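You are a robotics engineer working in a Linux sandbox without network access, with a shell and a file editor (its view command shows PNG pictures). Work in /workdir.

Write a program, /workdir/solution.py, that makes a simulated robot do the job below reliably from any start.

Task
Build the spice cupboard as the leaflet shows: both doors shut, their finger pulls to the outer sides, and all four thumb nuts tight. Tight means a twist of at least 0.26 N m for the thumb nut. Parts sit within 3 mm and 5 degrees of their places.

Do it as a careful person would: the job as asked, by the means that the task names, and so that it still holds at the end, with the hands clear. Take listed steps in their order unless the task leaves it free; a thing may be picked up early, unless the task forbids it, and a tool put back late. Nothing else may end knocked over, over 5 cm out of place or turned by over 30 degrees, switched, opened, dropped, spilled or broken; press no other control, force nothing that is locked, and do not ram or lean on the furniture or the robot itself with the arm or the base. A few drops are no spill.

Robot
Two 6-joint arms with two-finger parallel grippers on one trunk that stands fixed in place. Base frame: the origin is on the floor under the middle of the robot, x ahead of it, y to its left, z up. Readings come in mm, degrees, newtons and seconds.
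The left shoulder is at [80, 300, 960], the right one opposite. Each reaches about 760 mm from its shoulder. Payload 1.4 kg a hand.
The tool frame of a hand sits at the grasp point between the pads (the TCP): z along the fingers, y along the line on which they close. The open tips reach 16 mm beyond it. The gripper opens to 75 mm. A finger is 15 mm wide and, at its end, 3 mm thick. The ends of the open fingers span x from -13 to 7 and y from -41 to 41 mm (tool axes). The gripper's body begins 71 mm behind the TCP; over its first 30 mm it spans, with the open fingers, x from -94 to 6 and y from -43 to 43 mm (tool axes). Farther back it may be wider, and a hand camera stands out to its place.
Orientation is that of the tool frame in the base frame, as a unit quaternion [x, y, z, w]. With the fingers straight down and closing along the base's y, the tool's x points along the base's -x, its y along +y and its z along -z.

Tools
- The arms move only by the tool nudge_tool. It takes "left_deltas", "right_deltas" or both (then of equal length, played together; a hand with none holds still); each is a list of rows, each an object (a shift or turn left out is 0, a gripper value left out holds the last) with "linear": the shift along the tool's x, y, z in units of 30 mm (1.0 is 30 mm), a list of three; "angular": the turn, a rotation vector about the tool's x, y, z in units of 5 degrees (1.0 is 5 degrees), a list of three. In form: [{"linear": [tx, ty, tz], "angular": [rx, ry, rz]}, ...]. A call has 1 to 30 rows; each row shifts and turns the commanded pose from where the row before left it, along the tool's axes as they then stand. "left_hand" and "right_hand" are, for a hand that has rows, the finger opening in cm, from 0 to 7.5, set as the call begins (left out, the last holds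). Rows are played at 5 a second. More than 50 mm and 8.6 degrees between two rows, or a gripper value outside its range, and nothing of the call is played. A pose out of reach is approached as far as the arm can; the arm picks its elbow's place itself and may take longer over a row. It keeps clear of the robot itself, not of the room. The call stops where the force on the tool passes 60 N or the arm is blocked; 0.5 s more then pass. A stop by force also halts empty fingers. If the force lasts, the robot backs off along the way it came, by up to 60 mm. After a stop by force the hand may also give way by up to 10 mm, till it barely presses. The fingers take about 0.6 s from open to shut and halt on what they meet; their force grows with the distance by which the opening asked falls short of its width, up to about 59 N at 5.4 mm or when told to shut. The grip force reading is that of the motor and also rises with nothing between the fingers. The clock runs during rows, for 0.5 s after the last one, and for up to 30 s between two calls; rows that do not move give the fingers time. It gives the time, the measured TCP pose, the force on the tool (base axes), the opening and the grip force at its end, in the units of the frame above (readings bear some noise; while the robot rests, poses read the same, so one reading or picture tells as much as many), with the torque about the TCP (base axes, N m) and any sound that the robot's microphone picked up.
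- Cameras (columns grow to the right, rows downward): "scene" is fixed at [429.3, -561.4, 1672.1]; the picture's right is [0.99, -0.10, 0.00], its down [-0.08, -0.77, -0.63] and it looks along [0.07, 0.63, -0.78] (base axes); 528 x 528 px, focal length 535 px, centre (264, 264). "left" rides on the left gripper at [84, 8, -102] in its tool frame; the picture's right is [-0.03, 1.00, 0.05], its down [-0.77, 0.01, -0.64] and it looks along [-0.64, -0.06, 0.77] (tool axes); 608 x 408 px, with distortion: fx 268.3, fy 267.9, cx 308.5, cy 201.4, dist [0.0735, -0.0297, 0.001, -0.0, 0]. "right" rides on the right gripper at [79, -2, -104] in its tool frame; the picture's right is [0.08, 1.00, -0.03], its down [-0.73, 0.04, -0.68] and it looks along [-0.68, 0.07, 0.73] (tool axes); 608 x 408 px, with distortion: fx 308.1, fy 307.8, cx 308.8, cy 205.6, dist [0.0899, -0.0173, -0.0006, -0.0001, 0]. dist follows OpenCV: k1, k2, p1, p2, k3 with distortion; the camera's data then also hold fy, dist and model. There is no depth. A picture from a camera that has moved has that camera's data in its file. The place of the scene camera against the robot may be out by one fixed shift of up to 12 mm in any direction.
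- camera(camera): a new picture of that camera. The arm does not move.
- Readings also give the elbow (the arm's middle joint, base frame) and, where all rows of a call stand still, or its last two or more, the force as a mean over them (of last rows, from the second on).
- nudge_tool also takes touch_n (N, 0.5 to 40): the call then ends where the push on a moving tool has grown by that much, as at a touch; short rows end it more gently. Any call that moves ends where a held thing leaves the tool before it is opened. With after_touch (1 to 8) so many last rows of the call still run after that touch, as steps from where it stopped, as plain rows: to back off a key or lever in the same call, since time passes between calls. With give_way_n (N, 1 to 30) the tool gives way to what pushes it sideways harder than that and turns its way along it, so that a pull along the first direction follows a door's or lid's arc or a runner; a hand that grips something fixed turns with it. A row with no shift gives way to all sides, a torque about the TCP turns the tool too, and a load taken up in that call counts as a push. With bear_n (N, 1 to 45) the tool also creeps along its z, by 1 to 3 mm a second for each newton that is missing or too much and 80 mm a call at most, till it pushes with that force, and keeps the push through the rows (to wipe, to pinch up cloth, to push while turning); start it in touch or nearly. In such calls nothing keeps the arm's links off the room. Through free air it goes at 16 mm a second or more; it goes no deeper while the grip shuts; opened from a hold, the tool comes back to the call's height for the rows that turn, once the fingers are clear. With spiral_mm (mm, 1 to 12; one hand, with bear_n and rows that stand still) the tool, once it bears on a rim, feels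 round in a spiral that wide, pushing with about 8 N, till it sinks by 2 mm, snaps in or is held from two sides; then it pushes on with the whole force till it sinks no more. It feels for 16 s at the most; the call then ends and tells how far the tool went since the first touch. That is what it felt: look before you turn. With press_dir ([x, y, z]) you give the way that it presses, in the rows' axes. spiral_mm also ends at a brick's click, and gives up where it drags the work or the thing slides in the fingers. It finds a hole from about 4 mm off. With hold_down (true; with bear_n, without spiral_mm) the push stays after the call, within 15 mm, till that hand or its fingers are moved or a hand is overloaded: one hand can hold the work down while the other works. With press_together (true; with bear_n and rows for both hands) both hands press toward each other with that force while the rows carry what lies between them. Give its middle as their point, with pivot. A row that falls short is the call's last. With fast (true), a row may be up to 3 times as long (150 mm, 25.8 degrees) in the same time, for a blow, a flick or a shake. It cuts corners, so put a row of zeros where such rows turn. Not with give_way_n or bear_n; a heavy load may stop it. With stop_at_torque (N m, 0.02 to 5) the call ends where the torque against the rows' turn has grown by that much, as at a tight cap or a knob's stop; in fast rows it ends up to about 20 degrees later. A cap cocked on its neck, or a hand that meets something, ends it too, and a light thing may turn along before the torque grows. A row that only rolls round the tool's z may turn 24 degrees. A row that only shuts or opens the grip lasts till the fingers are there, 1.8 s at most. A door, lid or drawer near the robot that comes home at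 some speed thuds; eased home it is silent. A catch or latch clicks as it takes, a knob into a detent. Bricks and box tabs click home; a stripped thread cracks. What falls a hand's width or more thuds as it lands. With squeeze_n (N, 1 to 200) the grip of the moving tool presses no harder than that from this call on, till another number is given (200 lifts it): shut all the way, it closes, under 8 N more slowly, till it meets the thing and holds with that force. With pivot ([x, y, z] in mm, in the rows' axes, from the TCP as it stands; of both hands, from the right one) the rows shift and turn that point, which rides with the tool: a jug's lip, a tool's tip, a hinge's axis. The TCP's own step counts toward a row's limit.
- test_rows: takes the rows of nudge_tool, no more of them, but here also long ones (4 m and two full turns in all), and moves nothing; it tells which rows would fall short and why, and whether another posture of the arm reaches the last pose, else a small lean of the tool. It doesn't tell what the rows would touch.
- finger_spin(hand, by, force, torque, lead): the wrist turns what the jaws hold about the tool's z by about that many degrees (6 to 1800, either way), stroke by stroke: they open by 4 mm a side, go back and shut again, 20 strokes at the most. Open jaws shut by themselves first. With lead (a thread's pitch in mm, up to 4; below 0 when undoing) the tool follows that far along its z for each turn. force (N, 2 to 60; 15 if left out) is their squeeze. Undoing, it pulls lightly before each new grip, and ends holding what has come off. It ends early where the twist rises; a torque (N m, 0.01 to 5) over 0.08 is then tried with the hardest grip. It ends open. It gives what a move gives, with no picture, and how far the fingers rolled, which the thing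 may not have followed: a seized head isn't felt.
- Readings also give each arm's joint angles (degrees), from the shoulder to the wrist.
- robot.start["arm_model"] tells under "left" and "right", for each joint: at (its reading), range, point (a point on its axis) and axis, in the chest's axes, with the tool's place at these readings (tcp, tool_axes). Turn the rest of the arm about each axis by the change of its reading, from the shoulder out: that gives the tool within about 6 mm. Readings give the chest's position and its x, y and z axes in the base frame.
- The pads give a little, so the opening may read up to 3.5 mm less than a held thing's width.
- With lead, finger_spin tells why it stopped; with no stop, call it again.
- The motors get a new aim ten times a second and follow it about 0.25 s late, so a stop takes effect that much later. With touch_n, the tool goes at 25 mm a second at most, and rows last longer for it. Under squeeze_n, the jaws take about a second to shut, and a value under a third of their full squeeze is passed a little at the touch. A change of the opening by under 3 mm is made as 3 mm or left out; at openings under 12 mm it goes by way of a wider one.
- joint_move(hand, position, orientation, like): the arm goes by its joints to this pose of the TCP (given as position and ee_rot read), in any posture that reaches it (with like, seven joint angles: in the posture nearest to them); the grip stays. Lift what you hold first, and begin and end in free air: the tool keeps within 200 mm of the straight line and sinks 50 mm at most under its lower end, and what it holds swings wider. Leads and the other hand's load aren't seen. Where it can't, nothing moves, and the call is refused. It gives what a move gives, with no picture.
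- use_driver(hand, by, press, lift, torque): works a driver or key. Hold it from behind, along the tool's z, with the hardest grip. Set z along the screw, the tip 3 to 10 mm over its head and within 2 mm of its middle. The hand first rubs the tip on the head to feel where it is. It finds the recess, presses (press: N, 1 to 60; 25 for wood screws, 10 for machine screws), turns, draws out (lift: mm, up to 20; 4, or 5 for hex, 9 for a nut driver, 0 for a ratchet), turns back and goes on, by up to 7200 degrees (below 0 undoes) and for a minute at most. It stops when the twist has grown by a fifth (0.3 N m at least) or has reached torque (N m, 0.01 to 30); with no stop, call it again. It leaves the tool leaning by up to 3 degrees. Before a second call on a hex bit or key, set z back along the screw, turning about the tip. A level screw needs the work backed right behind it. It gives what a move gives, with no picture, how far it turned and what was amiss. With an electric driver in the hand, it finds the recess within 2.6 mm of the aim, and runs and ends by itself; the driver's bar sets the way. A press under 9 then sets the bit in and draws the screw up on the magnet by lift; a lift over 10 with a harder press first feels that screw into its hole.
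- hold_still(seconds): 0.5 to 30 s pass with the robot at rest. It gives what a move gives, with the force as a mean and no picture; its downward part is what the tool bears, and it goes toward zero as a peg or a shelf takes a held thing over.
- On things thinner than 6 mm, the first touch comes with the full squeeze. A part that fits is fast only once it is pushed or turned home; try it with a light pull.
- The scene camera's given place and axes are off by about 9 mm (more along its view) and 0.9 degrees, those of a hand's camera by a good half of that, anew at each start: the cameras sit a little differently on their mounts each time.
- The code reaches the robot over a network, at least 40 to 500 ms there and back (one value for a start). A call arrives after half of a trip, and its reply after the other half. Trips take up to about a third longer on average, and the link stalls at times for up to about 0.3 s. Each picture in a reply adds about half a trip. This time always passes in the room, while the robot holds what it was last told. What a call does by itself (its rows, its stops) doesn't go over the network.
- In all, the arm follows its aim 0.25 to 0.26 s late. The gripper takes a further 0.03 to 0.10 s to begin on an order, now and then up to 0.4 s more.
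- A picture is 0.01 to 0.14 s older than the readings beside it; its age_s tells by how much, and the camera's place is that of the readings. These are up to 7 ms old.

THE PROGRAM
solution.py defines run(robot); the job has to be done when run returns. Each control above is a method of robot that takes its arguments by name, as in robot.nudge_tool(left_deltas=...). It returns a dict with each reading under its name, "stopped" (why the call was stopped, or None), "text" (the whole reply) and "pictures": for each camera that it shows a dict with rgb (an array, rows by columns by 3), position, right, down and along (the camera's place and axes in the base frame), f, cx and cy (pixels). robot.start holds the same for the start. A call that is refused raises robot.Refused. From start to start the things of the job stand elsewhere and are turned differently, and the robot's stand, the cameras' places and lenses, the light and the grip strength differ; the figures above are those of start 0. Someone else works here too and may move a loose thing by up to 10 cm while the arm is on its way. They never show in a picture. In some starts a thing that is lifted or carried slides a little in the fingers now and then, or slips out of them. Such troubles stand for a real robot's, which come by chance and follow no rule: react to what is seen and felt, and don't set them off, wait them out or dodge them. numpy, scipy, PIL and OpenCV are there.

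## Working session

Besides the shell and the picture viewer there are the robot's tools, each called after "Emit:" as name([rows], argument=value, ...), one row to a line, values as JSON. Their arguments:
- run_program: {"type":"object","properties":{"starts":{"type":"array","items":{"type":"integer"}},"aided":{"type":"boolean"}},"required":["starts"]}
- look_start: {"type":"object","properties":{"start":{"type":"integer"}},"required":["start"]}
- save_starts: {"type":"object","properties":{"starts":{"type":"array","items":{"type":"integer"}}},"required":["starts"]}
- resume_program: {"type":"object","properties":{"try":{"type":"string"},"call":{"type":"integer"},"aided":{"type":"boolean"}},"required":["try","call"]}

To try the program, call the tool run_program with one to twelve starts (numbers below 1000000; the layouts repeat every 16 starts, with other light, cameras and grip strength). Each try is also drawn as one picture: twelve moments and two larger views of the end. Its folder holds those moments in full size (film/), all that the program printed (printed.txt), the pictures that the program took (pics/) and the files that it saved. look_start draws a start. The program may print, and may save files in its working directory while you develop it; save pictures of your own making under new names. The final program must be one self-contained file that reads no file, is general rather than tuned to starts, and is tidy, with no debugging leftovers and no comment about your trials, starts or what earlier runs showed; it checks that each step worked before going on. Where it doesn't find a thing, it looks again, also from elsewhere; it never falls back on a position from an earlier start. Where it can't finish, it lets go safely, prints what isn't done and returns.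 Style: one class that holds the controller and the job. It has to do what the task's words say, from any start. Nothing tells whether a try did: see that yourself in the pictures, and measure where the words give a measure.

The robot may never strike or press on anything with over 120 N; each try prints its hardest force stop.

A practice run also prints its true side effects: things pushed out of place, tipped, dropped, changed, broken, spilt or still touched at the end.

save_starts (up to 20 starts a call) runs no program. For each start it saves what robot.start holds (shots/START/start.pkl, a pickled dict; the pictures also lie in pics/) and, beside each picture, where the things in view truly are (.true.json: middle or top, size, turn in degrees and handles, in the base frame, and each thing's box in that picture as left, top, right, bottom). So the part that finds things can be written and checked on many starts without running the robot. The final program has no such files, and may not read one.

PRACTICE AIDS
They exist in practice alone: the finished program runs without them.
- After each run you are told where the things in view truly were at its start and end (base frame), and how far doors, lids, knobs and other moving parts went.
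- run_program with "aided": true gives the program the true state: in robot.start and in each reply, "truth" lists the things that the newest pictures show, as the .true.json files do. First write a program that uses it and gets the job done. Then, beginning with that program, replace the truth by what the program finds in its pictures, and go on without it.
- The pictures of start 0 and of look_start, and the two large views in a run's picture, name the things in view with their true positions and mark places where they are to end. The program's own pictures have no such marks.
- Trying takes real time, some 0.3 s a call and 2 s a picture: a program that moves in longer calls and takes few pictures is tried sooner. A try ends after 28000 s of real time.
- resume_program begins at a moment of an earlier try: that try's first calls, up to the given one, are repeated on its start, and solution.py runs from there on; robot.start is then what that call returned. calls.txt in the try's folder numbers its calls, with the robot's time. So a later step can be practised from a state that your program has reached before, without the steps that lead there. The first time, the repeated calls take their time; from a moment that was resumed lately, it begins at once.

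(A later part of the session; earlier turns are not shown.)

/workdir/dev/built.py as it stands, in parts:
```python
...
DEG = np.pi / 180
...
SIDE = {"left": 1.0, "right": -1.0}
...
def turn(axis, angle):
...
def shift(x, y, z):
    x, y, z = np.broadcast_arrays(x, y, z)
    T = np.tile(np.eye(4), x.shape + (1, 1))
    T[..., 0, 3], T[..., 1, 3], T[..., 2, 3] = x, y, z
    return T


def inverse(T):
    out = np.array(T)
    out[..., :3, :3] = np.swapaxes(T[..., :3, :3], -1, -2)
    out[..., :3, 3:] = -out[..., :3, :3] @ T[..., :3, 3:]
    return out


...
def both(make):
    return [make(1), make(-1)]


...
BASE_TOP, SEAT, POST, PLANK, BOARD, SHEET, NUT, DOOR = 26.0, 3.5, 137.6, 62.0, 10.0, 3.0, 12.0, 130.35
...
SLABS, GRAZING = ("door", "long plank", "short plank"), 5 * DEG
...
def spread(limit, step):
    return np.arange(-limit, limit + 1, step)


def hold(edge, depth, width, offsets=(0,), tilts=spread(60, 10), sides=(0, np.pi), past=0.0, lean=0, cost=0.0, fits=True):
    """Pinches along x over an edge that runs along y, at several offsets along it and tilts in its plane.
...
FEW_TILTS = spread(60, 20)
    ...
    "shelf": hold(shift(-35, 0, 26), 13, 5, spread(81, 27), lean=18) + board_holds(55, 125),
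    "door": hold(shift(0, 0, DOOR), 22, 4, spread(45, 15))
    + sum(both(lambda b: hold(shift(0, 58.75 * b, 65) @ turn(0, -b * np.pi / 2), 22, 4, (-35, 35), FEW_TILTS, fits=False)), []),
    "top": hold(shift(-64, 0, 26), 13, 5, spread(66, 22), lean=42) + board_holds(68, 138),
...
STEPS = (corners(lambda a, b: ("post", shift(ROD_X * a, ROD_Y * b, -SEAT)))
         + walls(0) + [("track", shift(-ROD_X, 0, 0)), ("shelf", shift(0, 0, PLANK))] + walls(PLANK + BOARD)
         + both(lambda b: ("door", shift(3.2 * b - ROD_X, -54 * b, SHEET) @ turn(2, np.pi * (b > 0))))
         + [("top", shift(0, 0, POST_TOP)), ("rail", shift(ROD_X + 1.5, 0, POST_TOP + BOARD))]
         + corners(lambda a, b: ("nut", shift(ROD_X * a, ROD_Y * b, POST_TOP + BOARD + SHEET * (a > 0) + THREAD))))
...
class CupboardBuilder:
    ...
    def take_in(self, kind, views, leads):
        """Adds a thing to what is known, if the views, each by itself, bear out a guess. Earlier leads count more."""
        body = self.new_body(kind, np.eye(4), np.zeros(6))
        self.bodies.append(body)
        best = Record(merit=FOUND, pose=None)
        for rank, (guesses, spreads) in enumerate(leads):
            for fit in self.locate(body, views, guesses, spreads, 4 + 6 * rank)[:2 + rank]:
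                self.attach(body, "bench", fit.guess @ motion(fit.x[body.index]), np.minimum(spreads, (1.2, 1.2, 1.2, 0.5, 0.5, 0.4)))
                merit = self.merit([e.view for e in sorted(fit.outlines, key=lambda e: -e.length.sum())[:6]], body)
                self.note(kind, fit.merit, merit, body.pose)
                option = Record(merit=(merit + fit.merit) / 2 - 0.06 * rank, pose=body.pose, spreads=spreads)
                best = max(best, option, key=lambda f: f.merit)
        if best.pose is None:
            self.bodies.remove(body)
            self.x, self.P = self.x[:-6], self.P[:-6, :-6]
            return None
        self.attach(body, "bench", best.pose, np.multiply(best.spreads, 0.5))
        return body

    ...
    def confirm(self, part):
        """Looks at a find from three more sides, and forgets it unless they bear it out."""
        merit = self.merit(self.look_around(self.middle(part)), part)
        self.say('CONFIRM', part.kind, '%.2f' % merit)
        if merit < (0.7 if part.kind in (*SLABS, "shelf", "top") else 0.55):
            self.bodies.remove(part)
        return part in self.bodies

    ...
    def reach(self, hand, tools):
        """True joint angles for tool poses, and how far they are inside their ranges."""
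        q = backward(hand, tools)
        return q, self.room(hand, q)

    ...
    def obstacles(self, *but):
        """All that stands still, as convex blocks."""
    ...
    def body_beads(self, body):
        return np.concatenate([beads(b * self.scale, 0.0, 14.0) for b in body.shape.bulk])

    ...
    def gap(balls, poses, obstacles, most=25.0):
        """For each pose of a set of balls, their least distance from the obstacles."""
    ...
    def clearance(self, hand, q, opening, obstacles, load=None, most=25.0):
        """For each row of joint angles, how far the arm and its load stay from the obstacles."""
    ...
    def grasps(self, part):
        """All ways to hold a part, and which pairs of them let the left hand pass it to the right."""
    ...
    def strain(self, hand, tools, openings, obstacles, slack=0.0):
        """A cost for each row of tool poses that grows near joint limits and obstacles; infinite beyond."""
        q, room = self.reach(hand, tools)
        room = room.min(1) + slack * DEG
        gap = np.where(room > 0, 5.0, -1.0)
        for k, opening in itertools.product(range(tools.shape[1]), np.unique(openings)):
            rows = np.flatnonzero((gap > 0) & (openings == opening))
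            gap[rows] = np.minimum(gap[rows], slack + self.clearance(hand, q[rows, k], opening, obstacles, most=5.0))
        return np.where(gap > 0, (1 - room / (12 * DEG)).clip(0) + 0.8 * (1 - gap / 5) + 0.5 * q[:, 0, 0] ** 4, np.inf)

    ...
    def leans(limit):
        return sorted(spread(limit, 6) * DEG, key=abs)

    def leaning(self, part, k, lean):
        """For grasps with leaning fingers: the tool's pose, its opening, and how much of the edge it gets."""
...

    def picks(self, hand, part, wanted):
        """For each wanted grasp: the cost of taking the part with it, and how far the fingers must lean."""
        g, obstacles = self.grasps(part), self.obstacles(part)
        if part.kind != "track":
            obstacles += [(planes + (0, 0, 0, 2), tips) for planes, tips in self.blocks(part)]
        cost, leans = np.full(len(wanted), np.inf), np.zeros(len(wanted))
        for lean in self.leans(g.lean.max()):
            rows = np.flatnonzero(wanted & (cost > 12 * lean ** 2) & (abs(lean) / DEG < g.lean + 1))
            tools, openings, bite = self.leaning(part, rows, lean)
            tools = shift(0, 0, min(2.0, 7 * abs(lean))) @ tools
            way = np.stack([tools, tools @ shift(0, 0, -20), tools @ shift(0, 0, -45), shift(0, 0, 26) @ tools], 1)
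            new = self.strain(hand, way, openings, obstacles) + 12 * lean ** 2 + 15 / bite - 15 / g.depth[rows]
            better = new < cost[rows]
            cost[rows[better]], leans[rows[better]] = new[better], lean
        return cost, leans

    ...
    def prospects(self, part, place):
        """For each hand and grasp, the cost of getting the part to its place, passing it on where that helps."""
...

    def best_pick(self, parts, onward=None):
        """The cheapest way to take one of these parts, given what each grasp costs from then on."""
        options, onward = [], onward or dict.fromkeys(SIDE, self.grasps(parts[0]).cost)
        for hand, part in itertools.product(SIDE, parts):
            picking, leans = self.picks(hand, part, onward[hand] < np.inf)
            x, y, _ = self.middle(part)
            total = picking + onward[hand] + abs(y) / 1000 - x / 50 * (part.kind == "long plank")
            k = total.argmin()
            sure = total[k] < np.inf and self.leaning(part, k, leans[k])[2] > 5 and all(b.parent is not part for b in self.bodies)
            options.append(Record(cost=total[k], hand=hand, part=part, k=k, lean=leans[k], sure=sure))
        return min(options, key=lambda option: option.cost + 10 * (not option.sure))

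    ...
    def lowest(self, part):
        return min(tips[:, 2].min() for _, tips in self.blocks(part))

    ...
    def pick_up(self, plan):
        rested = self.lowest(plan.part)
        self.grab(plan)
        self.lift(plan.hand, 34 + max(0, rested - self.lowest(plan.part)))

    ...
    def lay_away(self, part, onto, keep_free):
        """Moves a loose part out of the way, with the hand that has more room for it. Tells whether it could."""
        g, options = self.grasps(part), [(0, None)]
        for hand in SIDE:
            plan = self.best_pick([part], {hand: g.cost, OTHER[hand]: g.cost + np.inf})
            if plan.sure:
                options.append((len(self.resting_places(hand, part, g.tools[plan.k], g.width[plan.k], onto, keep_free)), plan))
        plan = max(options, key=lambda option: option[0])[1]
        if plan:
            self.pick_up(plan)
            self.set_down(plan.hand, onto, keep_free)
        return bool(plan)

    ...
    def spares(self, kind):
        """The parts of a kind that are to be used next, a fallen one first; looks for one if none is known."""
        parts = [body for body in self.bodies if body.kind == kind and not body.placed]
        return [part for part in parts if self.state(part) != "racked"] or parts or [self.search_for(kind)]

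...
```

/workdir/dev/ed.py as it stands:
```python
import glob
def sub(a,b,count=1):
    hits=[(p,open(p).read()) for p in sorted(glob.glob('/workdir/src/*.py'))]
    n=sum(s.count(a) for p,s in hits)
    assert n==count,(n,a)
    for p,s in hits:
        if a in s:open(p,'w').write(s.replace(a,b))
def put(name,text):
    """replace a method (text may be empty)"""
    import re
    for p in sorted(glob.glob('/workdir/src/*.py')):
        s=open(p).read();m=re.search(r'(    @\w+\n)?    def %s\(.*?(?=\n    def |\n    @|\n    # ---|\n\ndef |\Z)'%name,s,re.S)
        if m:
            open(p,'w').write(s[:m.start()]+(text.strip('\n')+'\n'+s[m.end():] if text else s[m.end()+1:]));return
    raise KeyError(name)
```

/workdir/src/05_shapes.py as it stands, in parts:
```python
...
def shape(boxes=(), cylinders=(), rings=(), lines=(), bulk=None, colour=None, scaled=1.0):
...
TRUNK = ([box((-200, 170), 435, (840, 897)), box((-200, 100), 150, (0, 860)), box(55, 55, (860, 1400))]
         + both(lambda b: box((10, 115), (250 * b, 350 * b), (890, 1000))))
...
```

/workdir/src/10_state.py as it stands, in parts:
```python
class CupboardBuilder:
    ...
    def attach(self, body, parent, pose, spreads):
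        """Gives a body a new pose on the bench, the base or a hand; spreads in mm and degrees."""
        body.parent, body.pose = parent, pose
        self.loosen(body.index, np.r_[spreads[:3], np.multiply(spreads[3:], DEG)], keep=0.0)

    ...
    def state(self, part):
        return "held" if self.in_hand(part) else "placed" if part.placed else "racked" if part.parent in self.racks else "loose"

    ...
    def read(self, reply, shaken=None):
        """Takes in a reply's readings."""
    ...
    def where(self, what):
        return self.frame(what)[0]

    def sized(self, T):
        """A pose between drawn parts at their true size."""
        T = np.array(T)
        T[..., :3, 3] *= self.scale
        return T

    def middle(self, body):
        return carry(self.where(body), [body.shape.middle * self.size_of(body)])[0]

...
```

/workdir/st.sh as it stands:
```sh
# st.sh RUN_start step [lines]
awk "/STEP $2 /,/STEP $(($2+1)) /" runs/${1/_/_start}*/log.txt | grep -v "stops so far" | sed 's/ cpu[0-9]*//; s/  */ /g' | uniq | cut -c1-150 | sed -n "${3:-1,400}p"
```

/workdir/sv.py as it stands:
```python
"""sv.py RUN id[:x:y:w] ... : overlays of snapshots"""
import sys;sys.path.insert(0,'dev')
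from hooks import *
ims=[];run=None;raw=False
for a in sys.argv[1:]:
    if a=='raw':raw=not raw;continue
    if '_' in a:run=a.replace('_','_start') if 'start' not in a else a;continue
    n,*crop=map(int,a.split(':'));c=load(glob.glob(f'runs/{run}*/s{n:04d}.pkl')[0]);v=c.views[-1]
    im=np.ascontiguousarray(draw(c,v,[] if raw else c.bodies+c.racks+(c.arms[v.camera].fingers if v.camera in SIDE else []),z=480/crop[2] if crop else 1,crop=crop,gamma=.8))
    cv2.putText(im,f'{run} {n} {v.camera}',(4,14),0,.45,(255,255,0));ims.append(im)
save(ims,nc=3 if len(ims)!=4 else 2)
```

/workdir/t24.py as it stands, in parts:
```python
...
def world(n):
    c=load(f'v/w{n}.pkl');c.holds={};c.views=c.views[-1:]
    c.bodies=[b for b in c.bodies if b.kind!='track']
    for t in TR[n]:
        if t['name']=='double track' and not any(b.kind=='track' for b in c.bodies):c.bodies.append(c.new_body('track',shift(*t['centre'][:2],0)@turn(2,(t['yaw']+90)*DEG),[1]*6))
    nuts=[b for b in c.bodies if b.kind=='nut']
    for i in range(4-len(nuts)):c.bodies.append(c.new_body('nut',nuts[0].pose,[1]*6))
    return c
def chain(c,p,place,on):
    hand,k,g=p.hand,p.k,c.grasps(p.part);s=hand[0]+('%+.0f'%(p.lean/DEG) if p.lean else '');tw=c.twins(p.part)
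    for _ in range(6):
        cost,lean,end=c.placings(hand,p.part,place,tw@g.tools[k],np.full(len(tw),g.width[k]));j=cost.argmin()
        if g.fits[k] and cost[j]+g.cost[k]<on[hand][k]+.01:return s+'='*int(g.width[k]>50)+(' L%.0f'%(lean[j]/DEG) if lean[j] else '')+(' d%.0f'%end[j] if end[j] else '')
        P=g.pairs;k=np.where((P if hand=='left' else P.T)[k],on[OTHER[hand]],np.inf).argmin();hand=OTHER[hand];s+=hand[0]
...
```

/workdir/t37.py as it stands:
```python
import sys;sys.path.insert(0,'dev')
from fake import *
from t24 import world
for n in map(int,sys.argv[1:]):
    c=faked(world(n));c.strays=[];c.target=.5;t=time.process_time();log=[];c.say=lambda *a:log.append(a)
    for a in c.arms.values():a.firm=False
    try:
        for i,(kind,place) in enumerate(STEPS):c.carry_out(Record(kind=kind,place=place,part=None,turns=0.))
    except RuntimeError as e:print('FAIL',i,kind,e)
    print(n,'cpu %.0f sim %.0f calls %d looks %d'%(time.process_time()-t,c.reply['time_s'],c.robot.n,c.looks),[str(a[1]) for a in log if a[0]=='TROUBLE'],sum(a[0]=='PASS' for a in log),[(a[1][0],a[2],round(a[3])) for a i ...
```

```bash
cd /workdir && sh st.sh 024_143 7 1,50 | grep -v settle | cut -c1-130; sh st.sh 024_143 8 | grep "PLAN\|SET\|WAY"; python sv.py 024_143 304 308 314 320
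```

```text
[289 732s] STEP 7 track
[289 732s] SET DOWN left 256 246 25.0
[289 732s] PLAN rail left 0.5222481067139743 44 0.0
[291 742s] look left rail 0.88/240 0.87/2499 0.84/935
[295 754s] look left rail 0.88/240 0.92/2596 0.98/1091
[297 758s] look left rail 0.95/240 0.89/2385 0.94/1238
[299 764s] gripped 2.6 3.170381441133456 [ 0.32 0. 0.76 0. -0. -0. ]
[300 766s] SET DOWN left 232 220 25.0
[308 797s] LEFT left tip 0 slant 0 gap 7.7 (7.7) end 25/60 room 49 lag 3
[308 797s] PLAN track left inf 0 0.0
[308 797s] TROUBLE the track is out of reach
[310 801s] look left 1.00/234 0.98/2307
[312 803s] look left 1.00/234 0.94/2746
[314 806s] look left 0.96/234 0.89/2084
[314 806s] locate track 0.96/0.87 [512. 427. -2.]
[314 806s] locate track 0.90/0.81 [515. 409. -2.]
[314 806s] PLAN track left inf 0 0.0
[314 806s] TROUBLE the track is out of reach
[316 810s] look left 0.97/234 0.84/1649
[318 812s] look left 0.93/234 0.83/2881
[320 817s] look left 0.97/234 0.82/1193
[320 817s] locate track 0.86/0.78 [511. 426. -1.]
[320 817s] locate track 0.82/0.74 [508. 445. -1.]
[320 817s] PLAN track left 2.169302768271649 131 0.0
[322 821s] look left track 1.00/251 0.97/533 0.88/1720
[324 826s] look left track 0.97/251 1.00/355 0.95/2186
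[326 830s] look left track 1.00/251 1.00/128 0.97/2421
[330 842s] gripped 16.5 17.542777307605125 [ 1.65 0. 1.32 -0. -0. 0. ]
[331 844s] WAY left 0.03433737734716138 0.0 0.0 3.715775843418733
[333 851s] look left 0.82/1700
[335 856s] look right track 1.00/231 0.75/4051 0.77/1633
[335 856s] watch [2.2 1.18 2.37] [0.52 0.27 0.21] moved [ 1.29 1.03 -0.82] [-0.85 1.03 0.5 ]
[337 860s] look right track 0.99/231 0.72/3823 0.92/1852
[337 860s] watch [ 2.15 6.75 18.67] [0.43 0.3 0.19] moved [-0.82 0.11 -0.19] [ 0.25 0.11 -0.01]
[342 874s] look left 0.79/2715
[344 880s] look right track 0.79/231 0.82/4658 0.67/1149
[344 880s] watch [0.49 0.37 0.23] [0.21 0.26 0.16] moved [ 0.17 0.3 -0.21] [ 0.15 0.3 -0.44]
[346 886s] WIDER 0.59 0.64
[346 886s] look right track 1.00/231 0.59/4683 0.86/2039
[346 886s] watch [ 1.9 6.73 18.67] [0.39 0.31 0.12] moved [0.26 0.03 0.15] [-0.11 0.03 0.08]
[359 916s] SET DOWN left 132 109 25.0
[359 916s] SET DOWN right 2 0 3.05966796875
[359 916s] PLAN rail left 0.20903591295250043 44 0.0
[370 946s] SET DOWN left 129 104 25.0
[376 968s] PLAN shelf left 0.8009960288267152 68 0.0
[387 996s] WAY left 0.00426927016988795 0.0 0.0 0.646984907856048Traceback (most recent call last):
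  File "/workdir/sv.py", line 8, in <module>
    n,*crop=map(int,a.split(':'));c=load(glob.glob(f'runs/{run}*/s{n:04d}.pkl')[0]);v=c.views[-1]
                                         ~~~~~~~~~~~~~~~~~~~~~~~~~~~~~~~~~~~~~~^^^
IndexError: list index out of range
```

View /workdir/v/a.png

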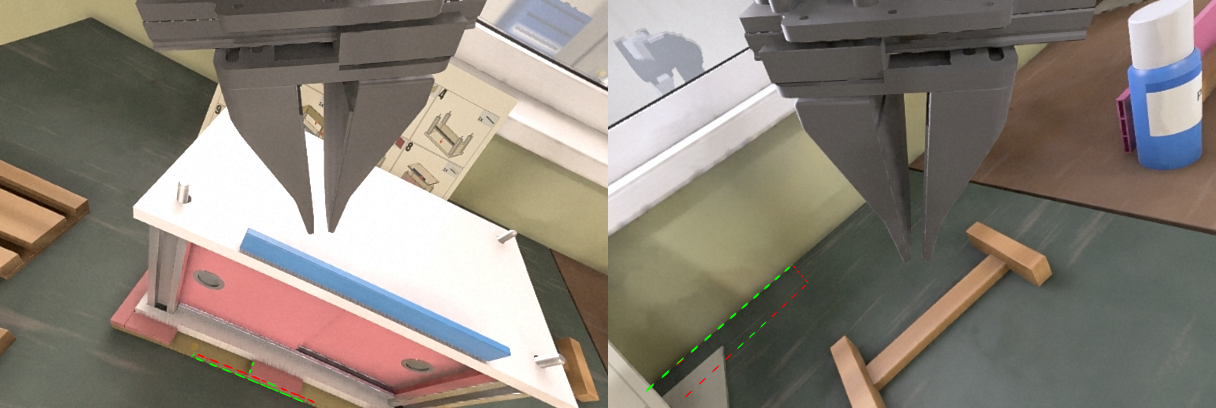

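```bash
cd /workdir && cat > e3.py <<'E'
import sys;sys.path.insert(0,'dev')
from ed import *
sub('''                best = max(best, option, key=lambda f: f.merit)
''','''                if option.merit > best.merit and (not rank or option.merit > 0.69 and self.lowest(body) > self.bench - 4):
                    best = option
''')
sub('''(0.7 if part.kind in (*SLABS, "shelf", "top") else 0.55)''','''(0.55 if part.kind in ("nut", "post") else 0.66)''')
sub('''            tools = shift(0, 0, min(2.0, 7 * abs(lean))) @ tools''','''            tools = shift(0, 0, sunk + min(2.0, 7 * abs(lean))) @ tools''')
sub('''        cost, leans = np.full(len(wanted), np.inf), np.zeros(len(wanted))
''','''        cost, leans, sunk = np.full(len(wanted), np.inf), np.zeros(len(wanted)), max(0, self.bench - self.lowest(part))
''')
E
python e3.py && python build.py dev && cat par.sh t24.py | head -50; (python t34.py 024_117 024_125 024_126 024_129 024_130 > /tmp/a.txt & python t34.py 024_134 024_136 024_143 024_137 023_122 > /tmp/b.txt; wait); cat /tmp/a.txt /tmp/b.txt
```

```text
undefined set()
s=$1;shift
(python $s "$@" 0 1 2 3 4 5 6 7 > v/o1 2>&1 &  python $s "$@" 8 9 10 11 12 13 14 15 > v/o2 2>&1; wait); cat v/o1 v/o2
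"""planner feasibility over all layouts"""
import sys;sys.path.insert(0,'dev')
from hooks import *
TR=pickle.load(open('v/truths.pkl','rb'))
def world(n):
    c=load(f'v/w{n}.pkl');c.holds={};c.views=c.views[-1:]
    c.bodies=[b for b in c.bodies if b.kind!='track']
    for t in TR[n]:
        if t['name']=='double track' and not any(b.kind=='track' for b in c.bodies):c.bodies.append(c.new_body('track',shift(*t['centre'][:2],0)@turn(2,(t['yaw']+90)*DEG),[1]*6))
    nuts=[b for b in c.bodies if b.kind=='nut']
    for i in range(4-len(nuts)):c.bodies.append(c.new_body('nut',nuts[0].pose,[1]*6))
    return c
def chain(c,p,place,on):
    hand,k,g=p.hand,p.k,c.grasps(p.part);s=hand[0]+('%+.0f'%(p.lean/DEG) if p.lean else '');tw=c.twins(p.part)
    for _ in range(6):
        cost,lean,end=c.placings(hand,p.part,place,tw@g.tools[k],np.full(len(tw),g.width[k]));j=cost.argmin()
        if g.fits[k] and cost[j]+g.cost[k]<on[hand][k]+.01:return s+'='*int(g.width[k]>50)+(' L%.0f'%(lean[j]/DEG) if lean[j] else '')+(' d%.0f'%end[j] if end[j] else '')
        P=g.pairs;k=np.where((P if hand=='left' else P.T)[k],on[OTHER[hand]],np.inf).argmin();hand=OTHER[hand];s+=hand[0]
if __name__=='__main__':
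  only=[a for a in sys.argv[1:] if not a.isdigit()]
  for n in [int(a) for a in sys.argv[1:] if a.isdigit()]:
    c=world(n);out=[];t=time.time()
    for kind,place in STEPS:
        parts=[b for b in c.bodies if b.kind==kind and not b.placed];part=max(parts,key=lambda b:c.middle(b)[0])
        if not only or kind[:3] in only:
            on=c.prospects(part,place);p=c.best_pick(parts,on);part=p.part
            if p.cost<np.inf:out.append('%s:%s'%(kind[:3],chain(c,p,place,on)))
            else:
                g=c.grasps(part);out.append(kind[:3].upper()+':X('+''.join(h[0] for h in SIDE if any(np.isfinite(c.picks(h,b,g.cost>=0)[0]).any() for b in parts))+'>'+''.join(h[0] for h in SIDE if np.isfinite(c.placings(h,p.part,place,g.tools[g.fits],g.width[g.fits])[0]).any())+')')
        part.placed=True;c.attach(part,c.base,c.sized(place),[.1]*6)
    print(n,'%.0fs'%(time.time()-t),'|'.join(out),flush=True)
024_117 55s ('leaflet 96', 113, -74, 4) 1.008 nuts 4 racks 4
024_125 51s track[3,0,-2] top[1,0,4] ('leaflet 98', 153, -5, 2) 0.961 nuts 4 racks 4
024_126 49s ('leaflet 98', 139, -2, 3) 0.979 nuts 4 racks 4
024_129 47s top[2,0,4] ('leaflet 102', 146, -11, 3) 1.052 nuts 4 racks 4
024_130 44s top[0,-1,4] ('leaflet 100', 136, -32, 5) 0.975 nuts 4 racks 4
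024_134 51s top[1,2,3] ('leaflet 96', 148, 28, 0) 1.041 nuts 4 racks 4
024_136 51s ('leaflet 98', 168, 63, 3) 0.942 nuts 4 racks 4
024_143 51s top[0,-1,4] ('leaflet 102', 154, -2, 1) 1.058 nuts 4 racks 4
024_137 45s top[0,1,3] ('leaflet 96', 132, -68, 5) 0.938 nuts 4 racks 4
023_122 44s track[-3,-1,1] top[-1,-1,4] post[3,1,0] ('leaflet 98', 158, -13, 4) 1.055 nuts 4 racks 4
```

```bash
cd /workdir && cat > t74.py <<'E'
"""can fallen parts be picked?"""
from t24 import *
def drop(c,part,roll,rng):
    T0=c.where(part);form=part.shape;blocks=c.obstacles(part);balls=c.body_beads(part)
    for _ in range(30):
        xy=c.middle(part)[:2]+rng.normal(0,50,2);yaw=np.arctan2(T0[1,1],T0[0,1])-np.pi/2+rng.normal(0,.4 if part.kind!='post' else 3)
        best=None
        for a,b in itertools.product(spread(16,4)*(part.kind!='post'),spread(32,8)*(part.kind not in('track','rail'))):
            R=shift(*xy,0)@turn(2,yaw)@turn(0,a*DEG)@turn(1,(roll+b)*DEG)@shift(*-form.middle*c.scale)
            zs=c.bench+np.arange(110,0,-1.);g=c.gap(balls,shift(0,0,zs)@R,blocks,3.);k=np.argmax(np.r_[g<-.5,True])-1
            if k>=0 and (best is None or zs[k]+.01*(abs(a)+abs(b))<best[0]):best=zs[k]+.01*(abs(a)+abs(b)),shift(0,0,zs[k])@R
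        if best and best[0]<c.bench+45:return best[1]
for n in map(int,sys.argv[1:]):
    c=world(n);out=[];rng=np.random.default_rng(n);c.say=lambda *a:0
    for i,(kind,place) in enumerate(STEPS):
        parts=[b for b in c.bodies if b.kind==kind and not b.placed];part=min(parts,key=lambda b:abs(c.middle(b)[1]-100))
        if i in(1,4,5,7,10,12,15):
            T=drop(c,part,90,rng)
            if T is not None:
                c.attach(part,'bench',inverse(c.where('bench'))@T,[.1]*6);on=c.prospects(part,place);p=c.best_pick([part],on)
                out.append('%s z%.0f:%s'%(kind[:3],c.middle(part)[2]-c.bench,chain(c,p,place,on)+'?'*(not p.sure) if p.cost<np.inf else 'X'))
        part.placed=True;c.attach(part,c.base,c.sized(place),[.1]*6)
    print(n,' | '.join(out),flush=True)
E
time sh par.sh t74.py
```

```text
0 pos z12:X | lon z21:X | sho z5:lr= d24 | tra z8:lr L-24 d4 | sho z27:lr d21 | doo z2:X | rai z13:lrl L-12
1 pos z34:rlr | lon z34:X | sho z26:l= d60 | tra z11:l+12r | sho z25:lr | doo z2:X | rai z14:X
2 pos z12:lr d13 | lon z28:lrl= d37 | sho z20:r= d37 | tra z8:X | sho z28:lr d21 | doo z15:X | rai z13:lrl L-6
3 pos z44:rl | lon z23:X | sho z5:X | tra z8:X | sho z28:lr d10 | doo z40:lrl | rai z13:lr L-6
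4 pos z43:X | lon z16:X | sho z16:X | tra z8:lr L-12 d4 | sho z16:lr d4 | doo z24:X | rai z13:X
5 pos z44:lrl d4 | lon z25:lrl | sho z24:X | tra z25:lr L-18 d4 | sho z28:X | doo z35:X | rai z14:lrl
6 pos z36:r d25 | lon z34:X | sho z25:r= d40 | tra z17:l+18r L-18 d4 | sho z27:lr | doo z28:X | rai z14:X
7 pos z41:X | lon z24:X | sho z5:rl= d38 | tra z8:l+18r L-18 d4 | sho z27:X | doo z19:X | rai z14:X
8 pos z37:X | lon z14:X | sho z30:X | tra z8:l+6r L-24 d4 | sho z28:lr d4 | doo z25:X | rai z30:X
9 pos z42:rl | lon z38:X | sho z21:r= d24 | tra z8:lr L-18 d4 | sho z24:X | doo z22:X | rai z13:lrl
10 pos z44:r d13 | lon z28:X | sho z19:X | tra z9:X | sho z22:lr | doo z25:X | rai z14:X
11 pos z37:l | lon z25:X | sho z28:X | tra z10:l+6r L-18 d4 | sho z8:X | doo z17:X | rai z24:X
12 pos z35:rl | lon z44:X | sho z24:X | tra z8:lr L-18 d4 | sho z27:lr= d21 | doo z27:X | rai z13:lrl
13 pos z27:rl | lon z42:X | sho z29:X | tra z13:lr L-18 d4 | sho z24:lr d10 | doo z25:X | rai z13:lrl
14 pos z33:X | lon z20:lr= d37 | sho z23:X | tra z8:lr L-24 d4 | sho z27:X | doo z28:X | rai z13:lrl
15 pos z41:X | lon z38:X | sho z37:rlr= d37 | tra z9:lr L-12 d4 | sho z27:lr d23 | doo z34:X | rai z25:lrl
real	2m11.143s
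user	4m16.345s
sys	0m0.513s
```

```bash
cd /workdir && python - <<'E'
s=open('t74.py').read()
s=s.replace("if p.cost<np.inf else 'X'))","if p.cost<np.inf else why(c,part,on)))")
s=s.replace("for n in map(int","""def why(c,part,on):
    g=c.grasps(part);best=(-99,'reach');names=['bench']+['unseen']*len(c.unseen)+['trunk']*len(TRUNK)+[b.kind for b in c.bodies+c.racks if b is not part for _ in b.shape.bulk];obs=c.obstacles(part)
    for h in SIDE:
        rows=np.flatnonzero(on[h]<np.inf);tools,op,_=c.leaning(part,rows,0.)
        for T,o in zip(tools,op):
            q,room=c.reach(h,np.array([T,T@shift(0,0,-45),shift(0,0,26)@T]))
            if room.min()>0 and T[2,2]<-.3:
                m=c.clearance(h,q,o,obs,most=5.).min()
                if m>best[0]:best=(m,names[np.argmin([c.clearance(h,q,o,[b],most=5.).min() for b in obs])])
    return 'X(%.0f %s r%.0f)'%(*best,np.arccos(abs(c.where(part)[2,0]))/DEG)
for n in map(int""")
open('t74.py','w').write(s)
E
sh par.sh t74.py | sed 's/| [a-z]* z[0-9]*:[lr][^|]*//g'; grep -n "^FINGER\|^HAND_B\|^CAMERA_B" -A1 src/05_shapes.py | cut -c1-200
```

```text
0 pos z12:X(-16 post r0) | lon z21:X(-99 reach r16) | doo z2:X(-99 reach r0) 
1 pos z34:rlr | lon z34:X(-6 long plank r32) | doo z2:X(-99 reach r0) | rai z14:X(-99 reach r0)
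2 pos z12:lr d13 | tra z8:X(-99 reach r0) | doo z15:X(-99 reach r9) 
3 pos z44:rl | lon z23:X(-6 short plank r24) | sho z5:X(-5 plank rack r0) | tra z8:X(-99 reach r0) 
4 pos z43:X(-3 top r0) | lon z16:X(-99 reach r9) | sho z16:X(-3 bench r24) | doo z24:X(-99 reach r0) | rai z13:X(-99 reach r0)
5 pos z44:lrl d4 | sho z24:X(-1 trunk r25) | sho z28:X(-1 trunk r0) | doo z35:X(-99 reach r12) 
6 pos z36:r d25 | lon z34:X(-3 short plank r12) | doo z28:X(-99 reach r4) | rai z14:X(-99 reach r0)
7 pos z41:X(-7 post rack r8) | lon z24:X(-6 short plank r24) | sho z27:X(-4 short plank r0) | doo z19:X(-99 reach r16) | rai z14:X(-99 reach r0)
8 pos z37:X(-4 post rack r8) | lon z14:X(-1 bench r16) | sho z30:X(-5 short plank r34) | doo z25:X(-99 reach r0) | rai z30:X(-18 top r8)
9 pos z42:rl | lon z38:X(-0 short plank r18) | sho z24:X(-9 door r18) | doo z22:X(-99 reach r16) 
10 pos z44:r d13 | lon z28:X(-4 long plank r0) | sho z19:X(-2 bench r24) | tra z9:X(-99 reach r0) | doo z25:X(-99 reach r0) | rai z14:X(-99 reach r0)
11 pos z37:l | lon z25:X(-6 short plank r16) | sho z28:X(-6 short plank r0) | sho z8:X(-12 trunk r4) | doo z17:X(-99 reach r12) | rai z24:X(-99 reach r4)
12 pos z35:rl | lon z44:X(-2 post r34) | sho z24:X(-10 door r32) | doo z27:X(-99 reach r4) 
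13 pos z27:rl | lon z42:X(-11 post r34) | sho z29:X(-2 trunk r25) | doo z25:X(-99 reach r0) 
14 pos z33:X(-5 post rack r0) | sho z23:X(-1 bench r32) | sho z27:X(-6 short plank r0) | doo z28:X(-99 reach r18) 
15 pos z41:X(-16 post r24) | lon z38:X(-2 short plank r24) | doo z34:X(-99 reach r24) 
177:FINGER = np.array([(7, 0, 16), (-8, 0, 16), (7, 3, 16), (-8, 3, 16),
178-                   (7, 0, -62), (-80, 0, -62), (7, 28, -62), (-80, 28, -62)], float)
179:FINGER_PLANES = hull_planes(FINGER)
180:FINGER_EDGES = np.array([[(6, 3.15, 13), (6, 7.4, -11)], [(6, 10.15, -18), (6, 20.2, -42)], [(6, 0.6, 15), (6, 2, 15)]])
181-for side_name, side in SIDE.items():
--
199:FINGER_BEADS = finger_beads()
200-PALM = box((-95, 8), 44, (-98, -70))
201:CAMERA_BOX = box(21, 21, (-32, 2))
202:HAND_BOXES = [PALM, box((-76, -12), 32, (-200, -98)), box((-12, 80), 12, (-134, -114))]
203-ARM_BOXES = [(1, box(38, 38, (-40, 300))), (2, box((-75, 30), 38, (-30, 280))), (3, box((-30, 85), 35, (-105, 30)))]
204:CAMERA_BEADS = beads(CAMERA_BOX, 5, 14) + (0, 0, 0, 4)
205:HAND_BEADS = np.concatenate([beads(b, r, s) for b, r, s in zip(HAND_BOXES + [box((-95, 8), 6, (-69, -57))],
206-                                                                (6, 16, 10, 6), (16, 30, 16, 12))]) + (0, 0, 0, 3)
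```

```bash
cd /workdir && cat > e4.py <<'E'
import sys;sys.path.insert(0,'dev')
from ed import *
sub('room = room.min(1) + slack * DEG','room = room.min(1) + min(slack, 1.5) * DEG')
sub('def picks(self, hand, part, wanted):','def picks(self, hand, part, wanted, slack=0.0):')
sub('for lean in self.leans(g.lean.max()):','for lean in self.leans(g.lean.max() * (part.kind != "door" or self.state(part) == "loose")):')
sub('new = self.strain(hand, way, openings, obstacles) +','new = self.strain(hand, way, openings, obstacles, slack) +')
sub('def best_pick(self, parts, onward=None):','def best_pick(self, parts, onward=None, slack=0.0):')
sub('"""The cheapest way to take one of these parts, given what each grasp costs from then on."""','"""The cheapest way to take one of these parts, given each grasp\'s onward cost. With slack it may brush things."""')
sub('self.picks(hand, part, onward[hand] < np.inf)','self.picks(hand, part, onward[hand] < np.inf, slack)')
sub('''                    break
            self.pick_up(plan)''','''                    break
            for slack in (2, 4, 7):
                if plan.cost == np.inf:
                    plan = self.best_pick(self.spares(kind), onward, slack)
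            self.pick_up(plan)''')
sub('''    "door": hold(shift(0, 0, DOOR), 22, 4, spread(45, 15))
    + sum(both(lambda b: hold(shift(0, 58.75 * b, 65) @ turn(0, -b * np.pi / 2), 22, 4, (-35, 35), FEW_TILTS, fits=False)), []),''',
'''    "door": hold(shift(0, 0, DOOR), 22, 4, spread(45, 15), lean=54)
    + sum(both(lambda b: hold(shift(0, 58.75 * b, 65) @ turn(0, -b * np.pi / 2), 22, 4, (-35, 35), FEW_TILTS, lean=54, fits=False)), [])
    + hold(turn(0, np.pi), 22, 4, spread(35, 35), spread(30, 30), lean=54, fits=False, cost=3.0),''')
E
python e4.py && python build.py dev && sed -i 's/p=c.best_pick(\[part\],on)/p=c.best_pick([part],on);p=p if p.cost<np.inf else c.best_pick([part],on,7)/' t74.py && time sh par.sh t74.py
```

```text
undefined set()
0 pos z12:X(-16 post r0) | lon z21:X(-99 reach r16) | sho z5:lr= d24 | tra z8:lr L-24 d4 | sho z27:lr d21 | doo z2:X(-99 reach r0) | rai z13:lrl L-12
1 pos z34:rlr | lon z34:X(-6 long plank r32) | sho z26:l= d60 | tra z11:l+12r | sho z25:lr | doo z2:X(-99 reach r0) | rai z14:X(-99 reach r0)
2 pos z12:lr d13 | lon z28:lrl= d37 | sho z20:r= d37 | tra z8:X(-99 reach r0) | sho z28:lr d21 | doo z15:l-54r | rai z13:lrl L-6
3 pos z44:rl | lon z23:l= d35 | sho z5:lr= d35 | tra z8:X(-99 reach r0) | sho z28:lr d10 | doo z40:l-12rl | rai z13:lr L-6
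4 pos z43:rlr | lon z16:X(-99 reach r9) | sho z16:r= d48 | tra z8:lr L-12 d4 | sho z16:lr d4 | doo z24:l-18rl | rai z13:X(-99 reach r0)
5 pos z44:lrl d4 | lon z25:lrl | sho z24:lr= d51 | tra z25:lr L-18 d4 | sho z28:lr= d22 | doo z35:l-24rl | rai z14:lrl
6 pos z36:r d25 | lon z34:l= d40 | sho z25:r= d40 | tra z17:l+18r L-18 d4 | sho z27:lr | doo z28:l-18rl | rai z14:X(-99 reach r0)
7 pos z41:rlr d4 | lon z24:lr= d38 | sho z5:rl= d38 | tra z8:l+18r L-18 d4 | sho z27:lr | doo z19:r-30lr | rai z14:X(-99 reach r0)
8 pos z37:lr | lon z14:l= d39 | sho z30:rlr d26 | tra z8:l+6r L-24 d4 | sho z28:lr d4 | doo z25:r-30l | rai z30:X(-18 top r8)
9 pos z42:rl | lon z38:rl d35 | sho z21:r= d24 | tra z8:lr L-18 d4 | sho z24:X(-9 door r18) | doo z22:l-48rlr | rai z13:lrl
10 pos z44:r d13 | lon z28:lrl= d36 | sho z19:r= d49 | tra z9:X(-99 reach r0) | sho z22:lr | doo z25:l-54rlr | rai z14:X(-99 reach r0)
11 pos z37:l | lon z25:lr= d37 | sho z28:lr= d24 | tra z10:l+6r L-18 d4 | sho z8:X(-12 trunk r4) | doo z17:l-42rl | rai z24:X(-99 reach r4)
12 pos z35:rl | lon z44:lr= d37 | sho z24:X(-10 door r32) | tra z8:lr L-18 d4 | sho z27:lr= d21 | doo z27:l-54r | rai z13:lrl
13 pos z27:rl | lon z42:X(-11 post r34) | sho z29:lr= d24 | tra z13:lr L-18 d4 | sho z24:lr d10 | doo z25:l-42rl | rai z13:lrl
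14 pos z33:l | lon z20:lr= d37 | sho z23:lr= d25 | tra z8:lr L-24 d4 | sho z27:lr= d21 | doo z28:l-42rl | rai z13:lrl
15 pos z41:X(-16 post r24) | lon z38:lr= d37 | sho z37:rlr= d37 | tra z9:lr L-12 d4 | sho z27:lr d23 | doo z34:l-6rl | rai z25:lrl
real	2m20.072s
user	4m34.268s
sys	0m0.603s
```

```bash
cd /workdir && sh st.sh 024_136 14 1,26 | cut -c1-130;  sh st.sh 024_125 7 1,16 | cut -c1-130; python sv.py 024_136 $(sh st.sh 024_136 14 | grep "look right top" | head -3 | awk -F'[][ ]' '{print $2}')
```

```text
[607 1394s] STEP 14 top
[607 1394s] PLAN top right 5.081063342732477 249 -18.0
[610 1404s] look right top 0.82/206 0.00/0X 0.96/1088
[613 1415s] settle [-38.2 0.4 9.5] [ 1.6 -0.3 2.7] [ 1.9 -0.8 2.4] -> 1.59
[614 1415s] look right top 0.46/206X 0.00/0X 0.86/1292
[617 1426s] settle [-30. 3.8 12. ] [ 3.9 -2.3 11.2] [ 3. -2.5 10.7] -> 7.48
[618 1426s] look right top 0.47/206X 0.00/0X 0.41/1224X
[620 1430s] LEFT right tip 0 slant 20 gap 12.5 (12.5) end 25/60 room 1 lag 14
[620 1430s] TROUBLE the top has moved away
[623 1436s] look right 0.80/196 0.00/0X
[625 1438s] look right 0.74/196 0.00/0X
[627 1442s] look right 0.81/196 0.76/772
[627 1442s] locate top 0.82/0.89 [ 670. -396. 18.]
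[627 1442s] locate top 0.71/0.66 [ 684. -376. 17.]
[627 1442s] PLAN top right 4.9125590712600715 248 -18.0
[629 1450s] look right top 0.53/206 0.00/0X 0.92/988
[631 1457s] settle [-30.6 20.1 12.9] [-0. 1.2 -3.5] -> 1.19
[632 1457s] look right top 0.68/206 0.00/0X 0.96/1210
[634 1464s] settle [-23.6 18.8 9.4] [0.4 1.2 1.7] -> 1.30
[635 1464s] look right top 0.73/206 0.00/0X * 0.97/1233
[638 1474s] settle [-6.5 5.5 4. ] [2.3 0.1 2.6] [ 0.8 -0.2 2.6] -> 1.78
[640 1478s] gripped 9.0 9.398988054807361 [ 1. -0. 0.49 0. -0. -0. ]
[641 1481s] WAY right inf 0.0 0.0 0.22225007499714225
[644 1491s] look left top 1.00/189 0.72/2422 0.85/2058
[644 1491s] watch [5.93 2.39 2.95] [0.29 0.2 0.18] moved [-8.94 -2.89 -7.45]
[644 1491s] PASS 151 0.22225007499714225 20.07165473421551
[294 701s] STEP 7 track
[294 701s] PLAN track left 3.595237528556933 172 0.0
[296 708s] look left track 0.92/196 0.93/2407 0.83/2649
[298 716s] settle [ 1.3 -15.5 40.2] [-0.4 0.9 -3.2] -> 0.72
[299 716s] look left track 0.97/196 0.90/1789 0.02/2989X
[301 721s] LEFT left tip 0 slant -40 gap 5.1 (5.1) end 25/60 room 17 lag 6
[301 721s] TROUBLE the track has moved away
[304 729s] look left 0.90/186 0.90/1356
[306 731s] look left 1.00/186 0.68/352
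[308 733s] look left 0.84/186 0.80/2210
[308 733s] locate track 0.94/0.83 [572. 398. 0.]
[308 733s] locate track 0.84/0.74 [568. 420. 0.]
[308 733s] PLAN track left 3.800806671741994 1 -6.0
[310 738s] look left track 0.99/196 0.72/3408 0.85/1605
[313 749s] settle [-6.6 30.4 31.2] [-1.8 -1.5 -4.8] [2.9 1.2 3.5] -> 0.55
[314 749s] look left track 1.00/196 0.75/3267 0.96/2219
```

View /workdir/v/a.png

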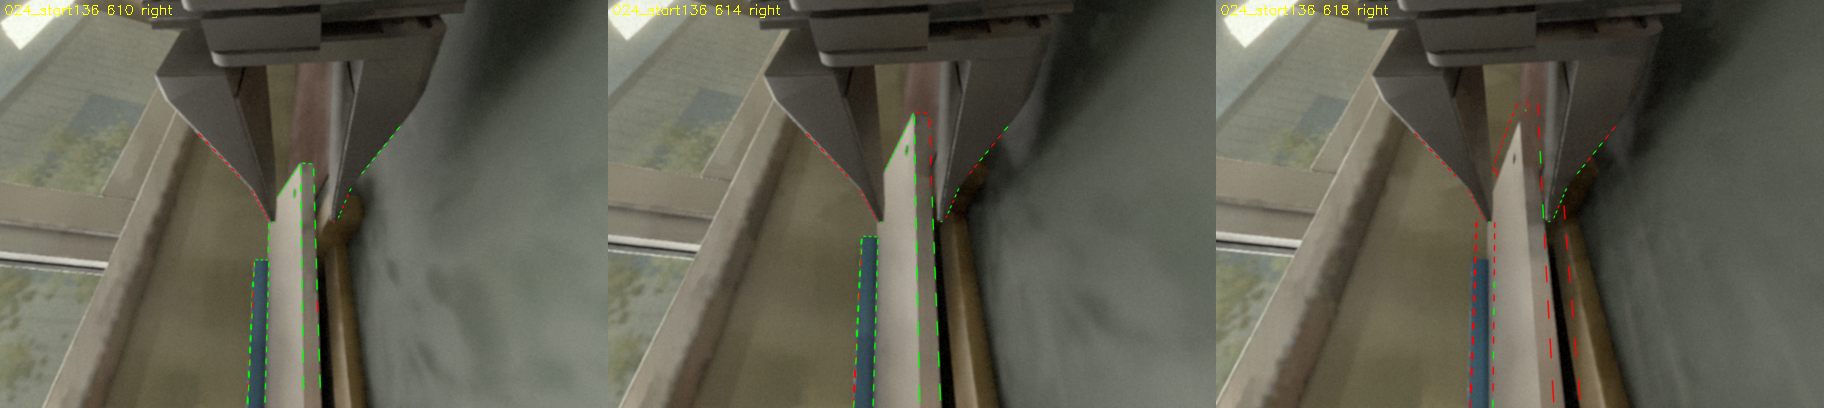

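```bash
cd /workdir && cat dev/harness_full.py
```

```text
import sys;sys.path.insert(0,'/workdir/dev')
from hooks import *
def job(c):
    if not hasattr(c,'i'):c.survey();c.i=0;c.checkpoint('survey',24)
    while c.i<len(STEPS):
        s=c.steps[c.i];kind,place=s.kind,s.place;c.say('STEP',c.i,kind);c.carry_out(s);c.i+=1
        goal=carry(c.where(c.base)@c.sized(place),[SHAPES[kind].middle*c.scale])[0]-6*UP*(kind=='nut')
        t=sorted(c.truth(kind),key=lambda t:np.linalg.norm(t[0]-goal))[:1]
        c.say('TRUTH',kind,*[(p-goal,y,ti) for p,y,ti in t]);c.checkpoint('done',4)
        if t and kind!='nut' and np.linalg.norm(t[0][0]-goal)>15:return
    if c.robot.truth:c.screw(c.steps[16])
    for s in c.steps[12:14]:c.say('NOTE door %.1f'%c.misfit(s.part,s.place))
    c.withdraw()
def run(robot):harness(robot,job)
```

```bash
cd /workdir && cat dev/harness_full.py && ls src src_v8 && wc -l src/*
```

```text
import sys;sys.path.insert(0,'/workdir/dev')
from hooks import *
def job(c):
    if not hasattr(c,'i'):c.survey();c.i=0;c.checkpoint('survey',24)
    while c.i<len(STEPS):
        s=c.steps[c.i];kind,place=s.kind,s.place;c.say('STEP',c.i,kind);c.carry_out(s);c.i+=1
        goal=carry(c.where(c.base)@c.sized(place),[SHAPES[kind].middle*c.scale])[0]-6*UP*(kind=='nut')
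        t=sorted(c.truth(kind),key=lambda t:np.linalg.norm(t[0]-goal))[:1]
        c.say('TRUTH',kind,*[(p-goal,y,ti) for p,y,ti in t]);c.checkpoint('done',4)
        if t and kind!='nut' and np.linalg.norm(t[0][0]-goal)>15:return
    if c.robot.truth:c.screw(c.steps[16])
    for s in c.steps[12:14]:c.say('NOTE door %.1f'%c.misfit(s.part,s.place))
    c.withdraw()
def run(robot):harness(robot,job)
src:
00_head.py
05_shapes.py
07_holds.py
10_state.py
20_vision.py
25_find.py
30_motion.py
40_plan.py
50_job.py

src_v8:
00_head.py
05_shapes.py
07_holds.py
10_state.py
20_vision.py
25_find.py
30_motion.py
40_plan.py
50_job.py
   157 src/00_head.py
   233 src/05_shapes.py
    95 src/07_holds.py
   215 src/10_state.py
   251 src/20_vision.py
   437 src/25_find.py
   219 src/30_motion.py
   156 src/40_plan.py
   522 src/50_job.py
  2285 total
```

```bash
cd /workdir && sed -i '/if c.robot.truth:c.screw/d' dev/harness_full.py && python build.py dev && cp -r src src_v9 && (timeout 500 python t37.py 0 1 2>&1 | tail -30)
```

```text
undefined set()
0 cpu 161 sim 2288 calls 912 looks 342 [] 13 [('l', 82.5, 40), ('r', 60.0, 80), ('l', 150.0, 20), ('r', 90.0, 60)]
FAIL 19 nut the nut does not go in
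1 cpu 297 sim 3515 calls 1281 looks 669 ['the nut does not go in', 'the nut does not go in', 'the nut does not go in', 'the nut does not go in', 'the nut does not go in', 'the nut does not go in', 'the nut does not go in', 'the nut does not go in'] 8 [('l', 82.5, 40), ('r', 112.5, 40), ('l', 187.5, 10)]
```

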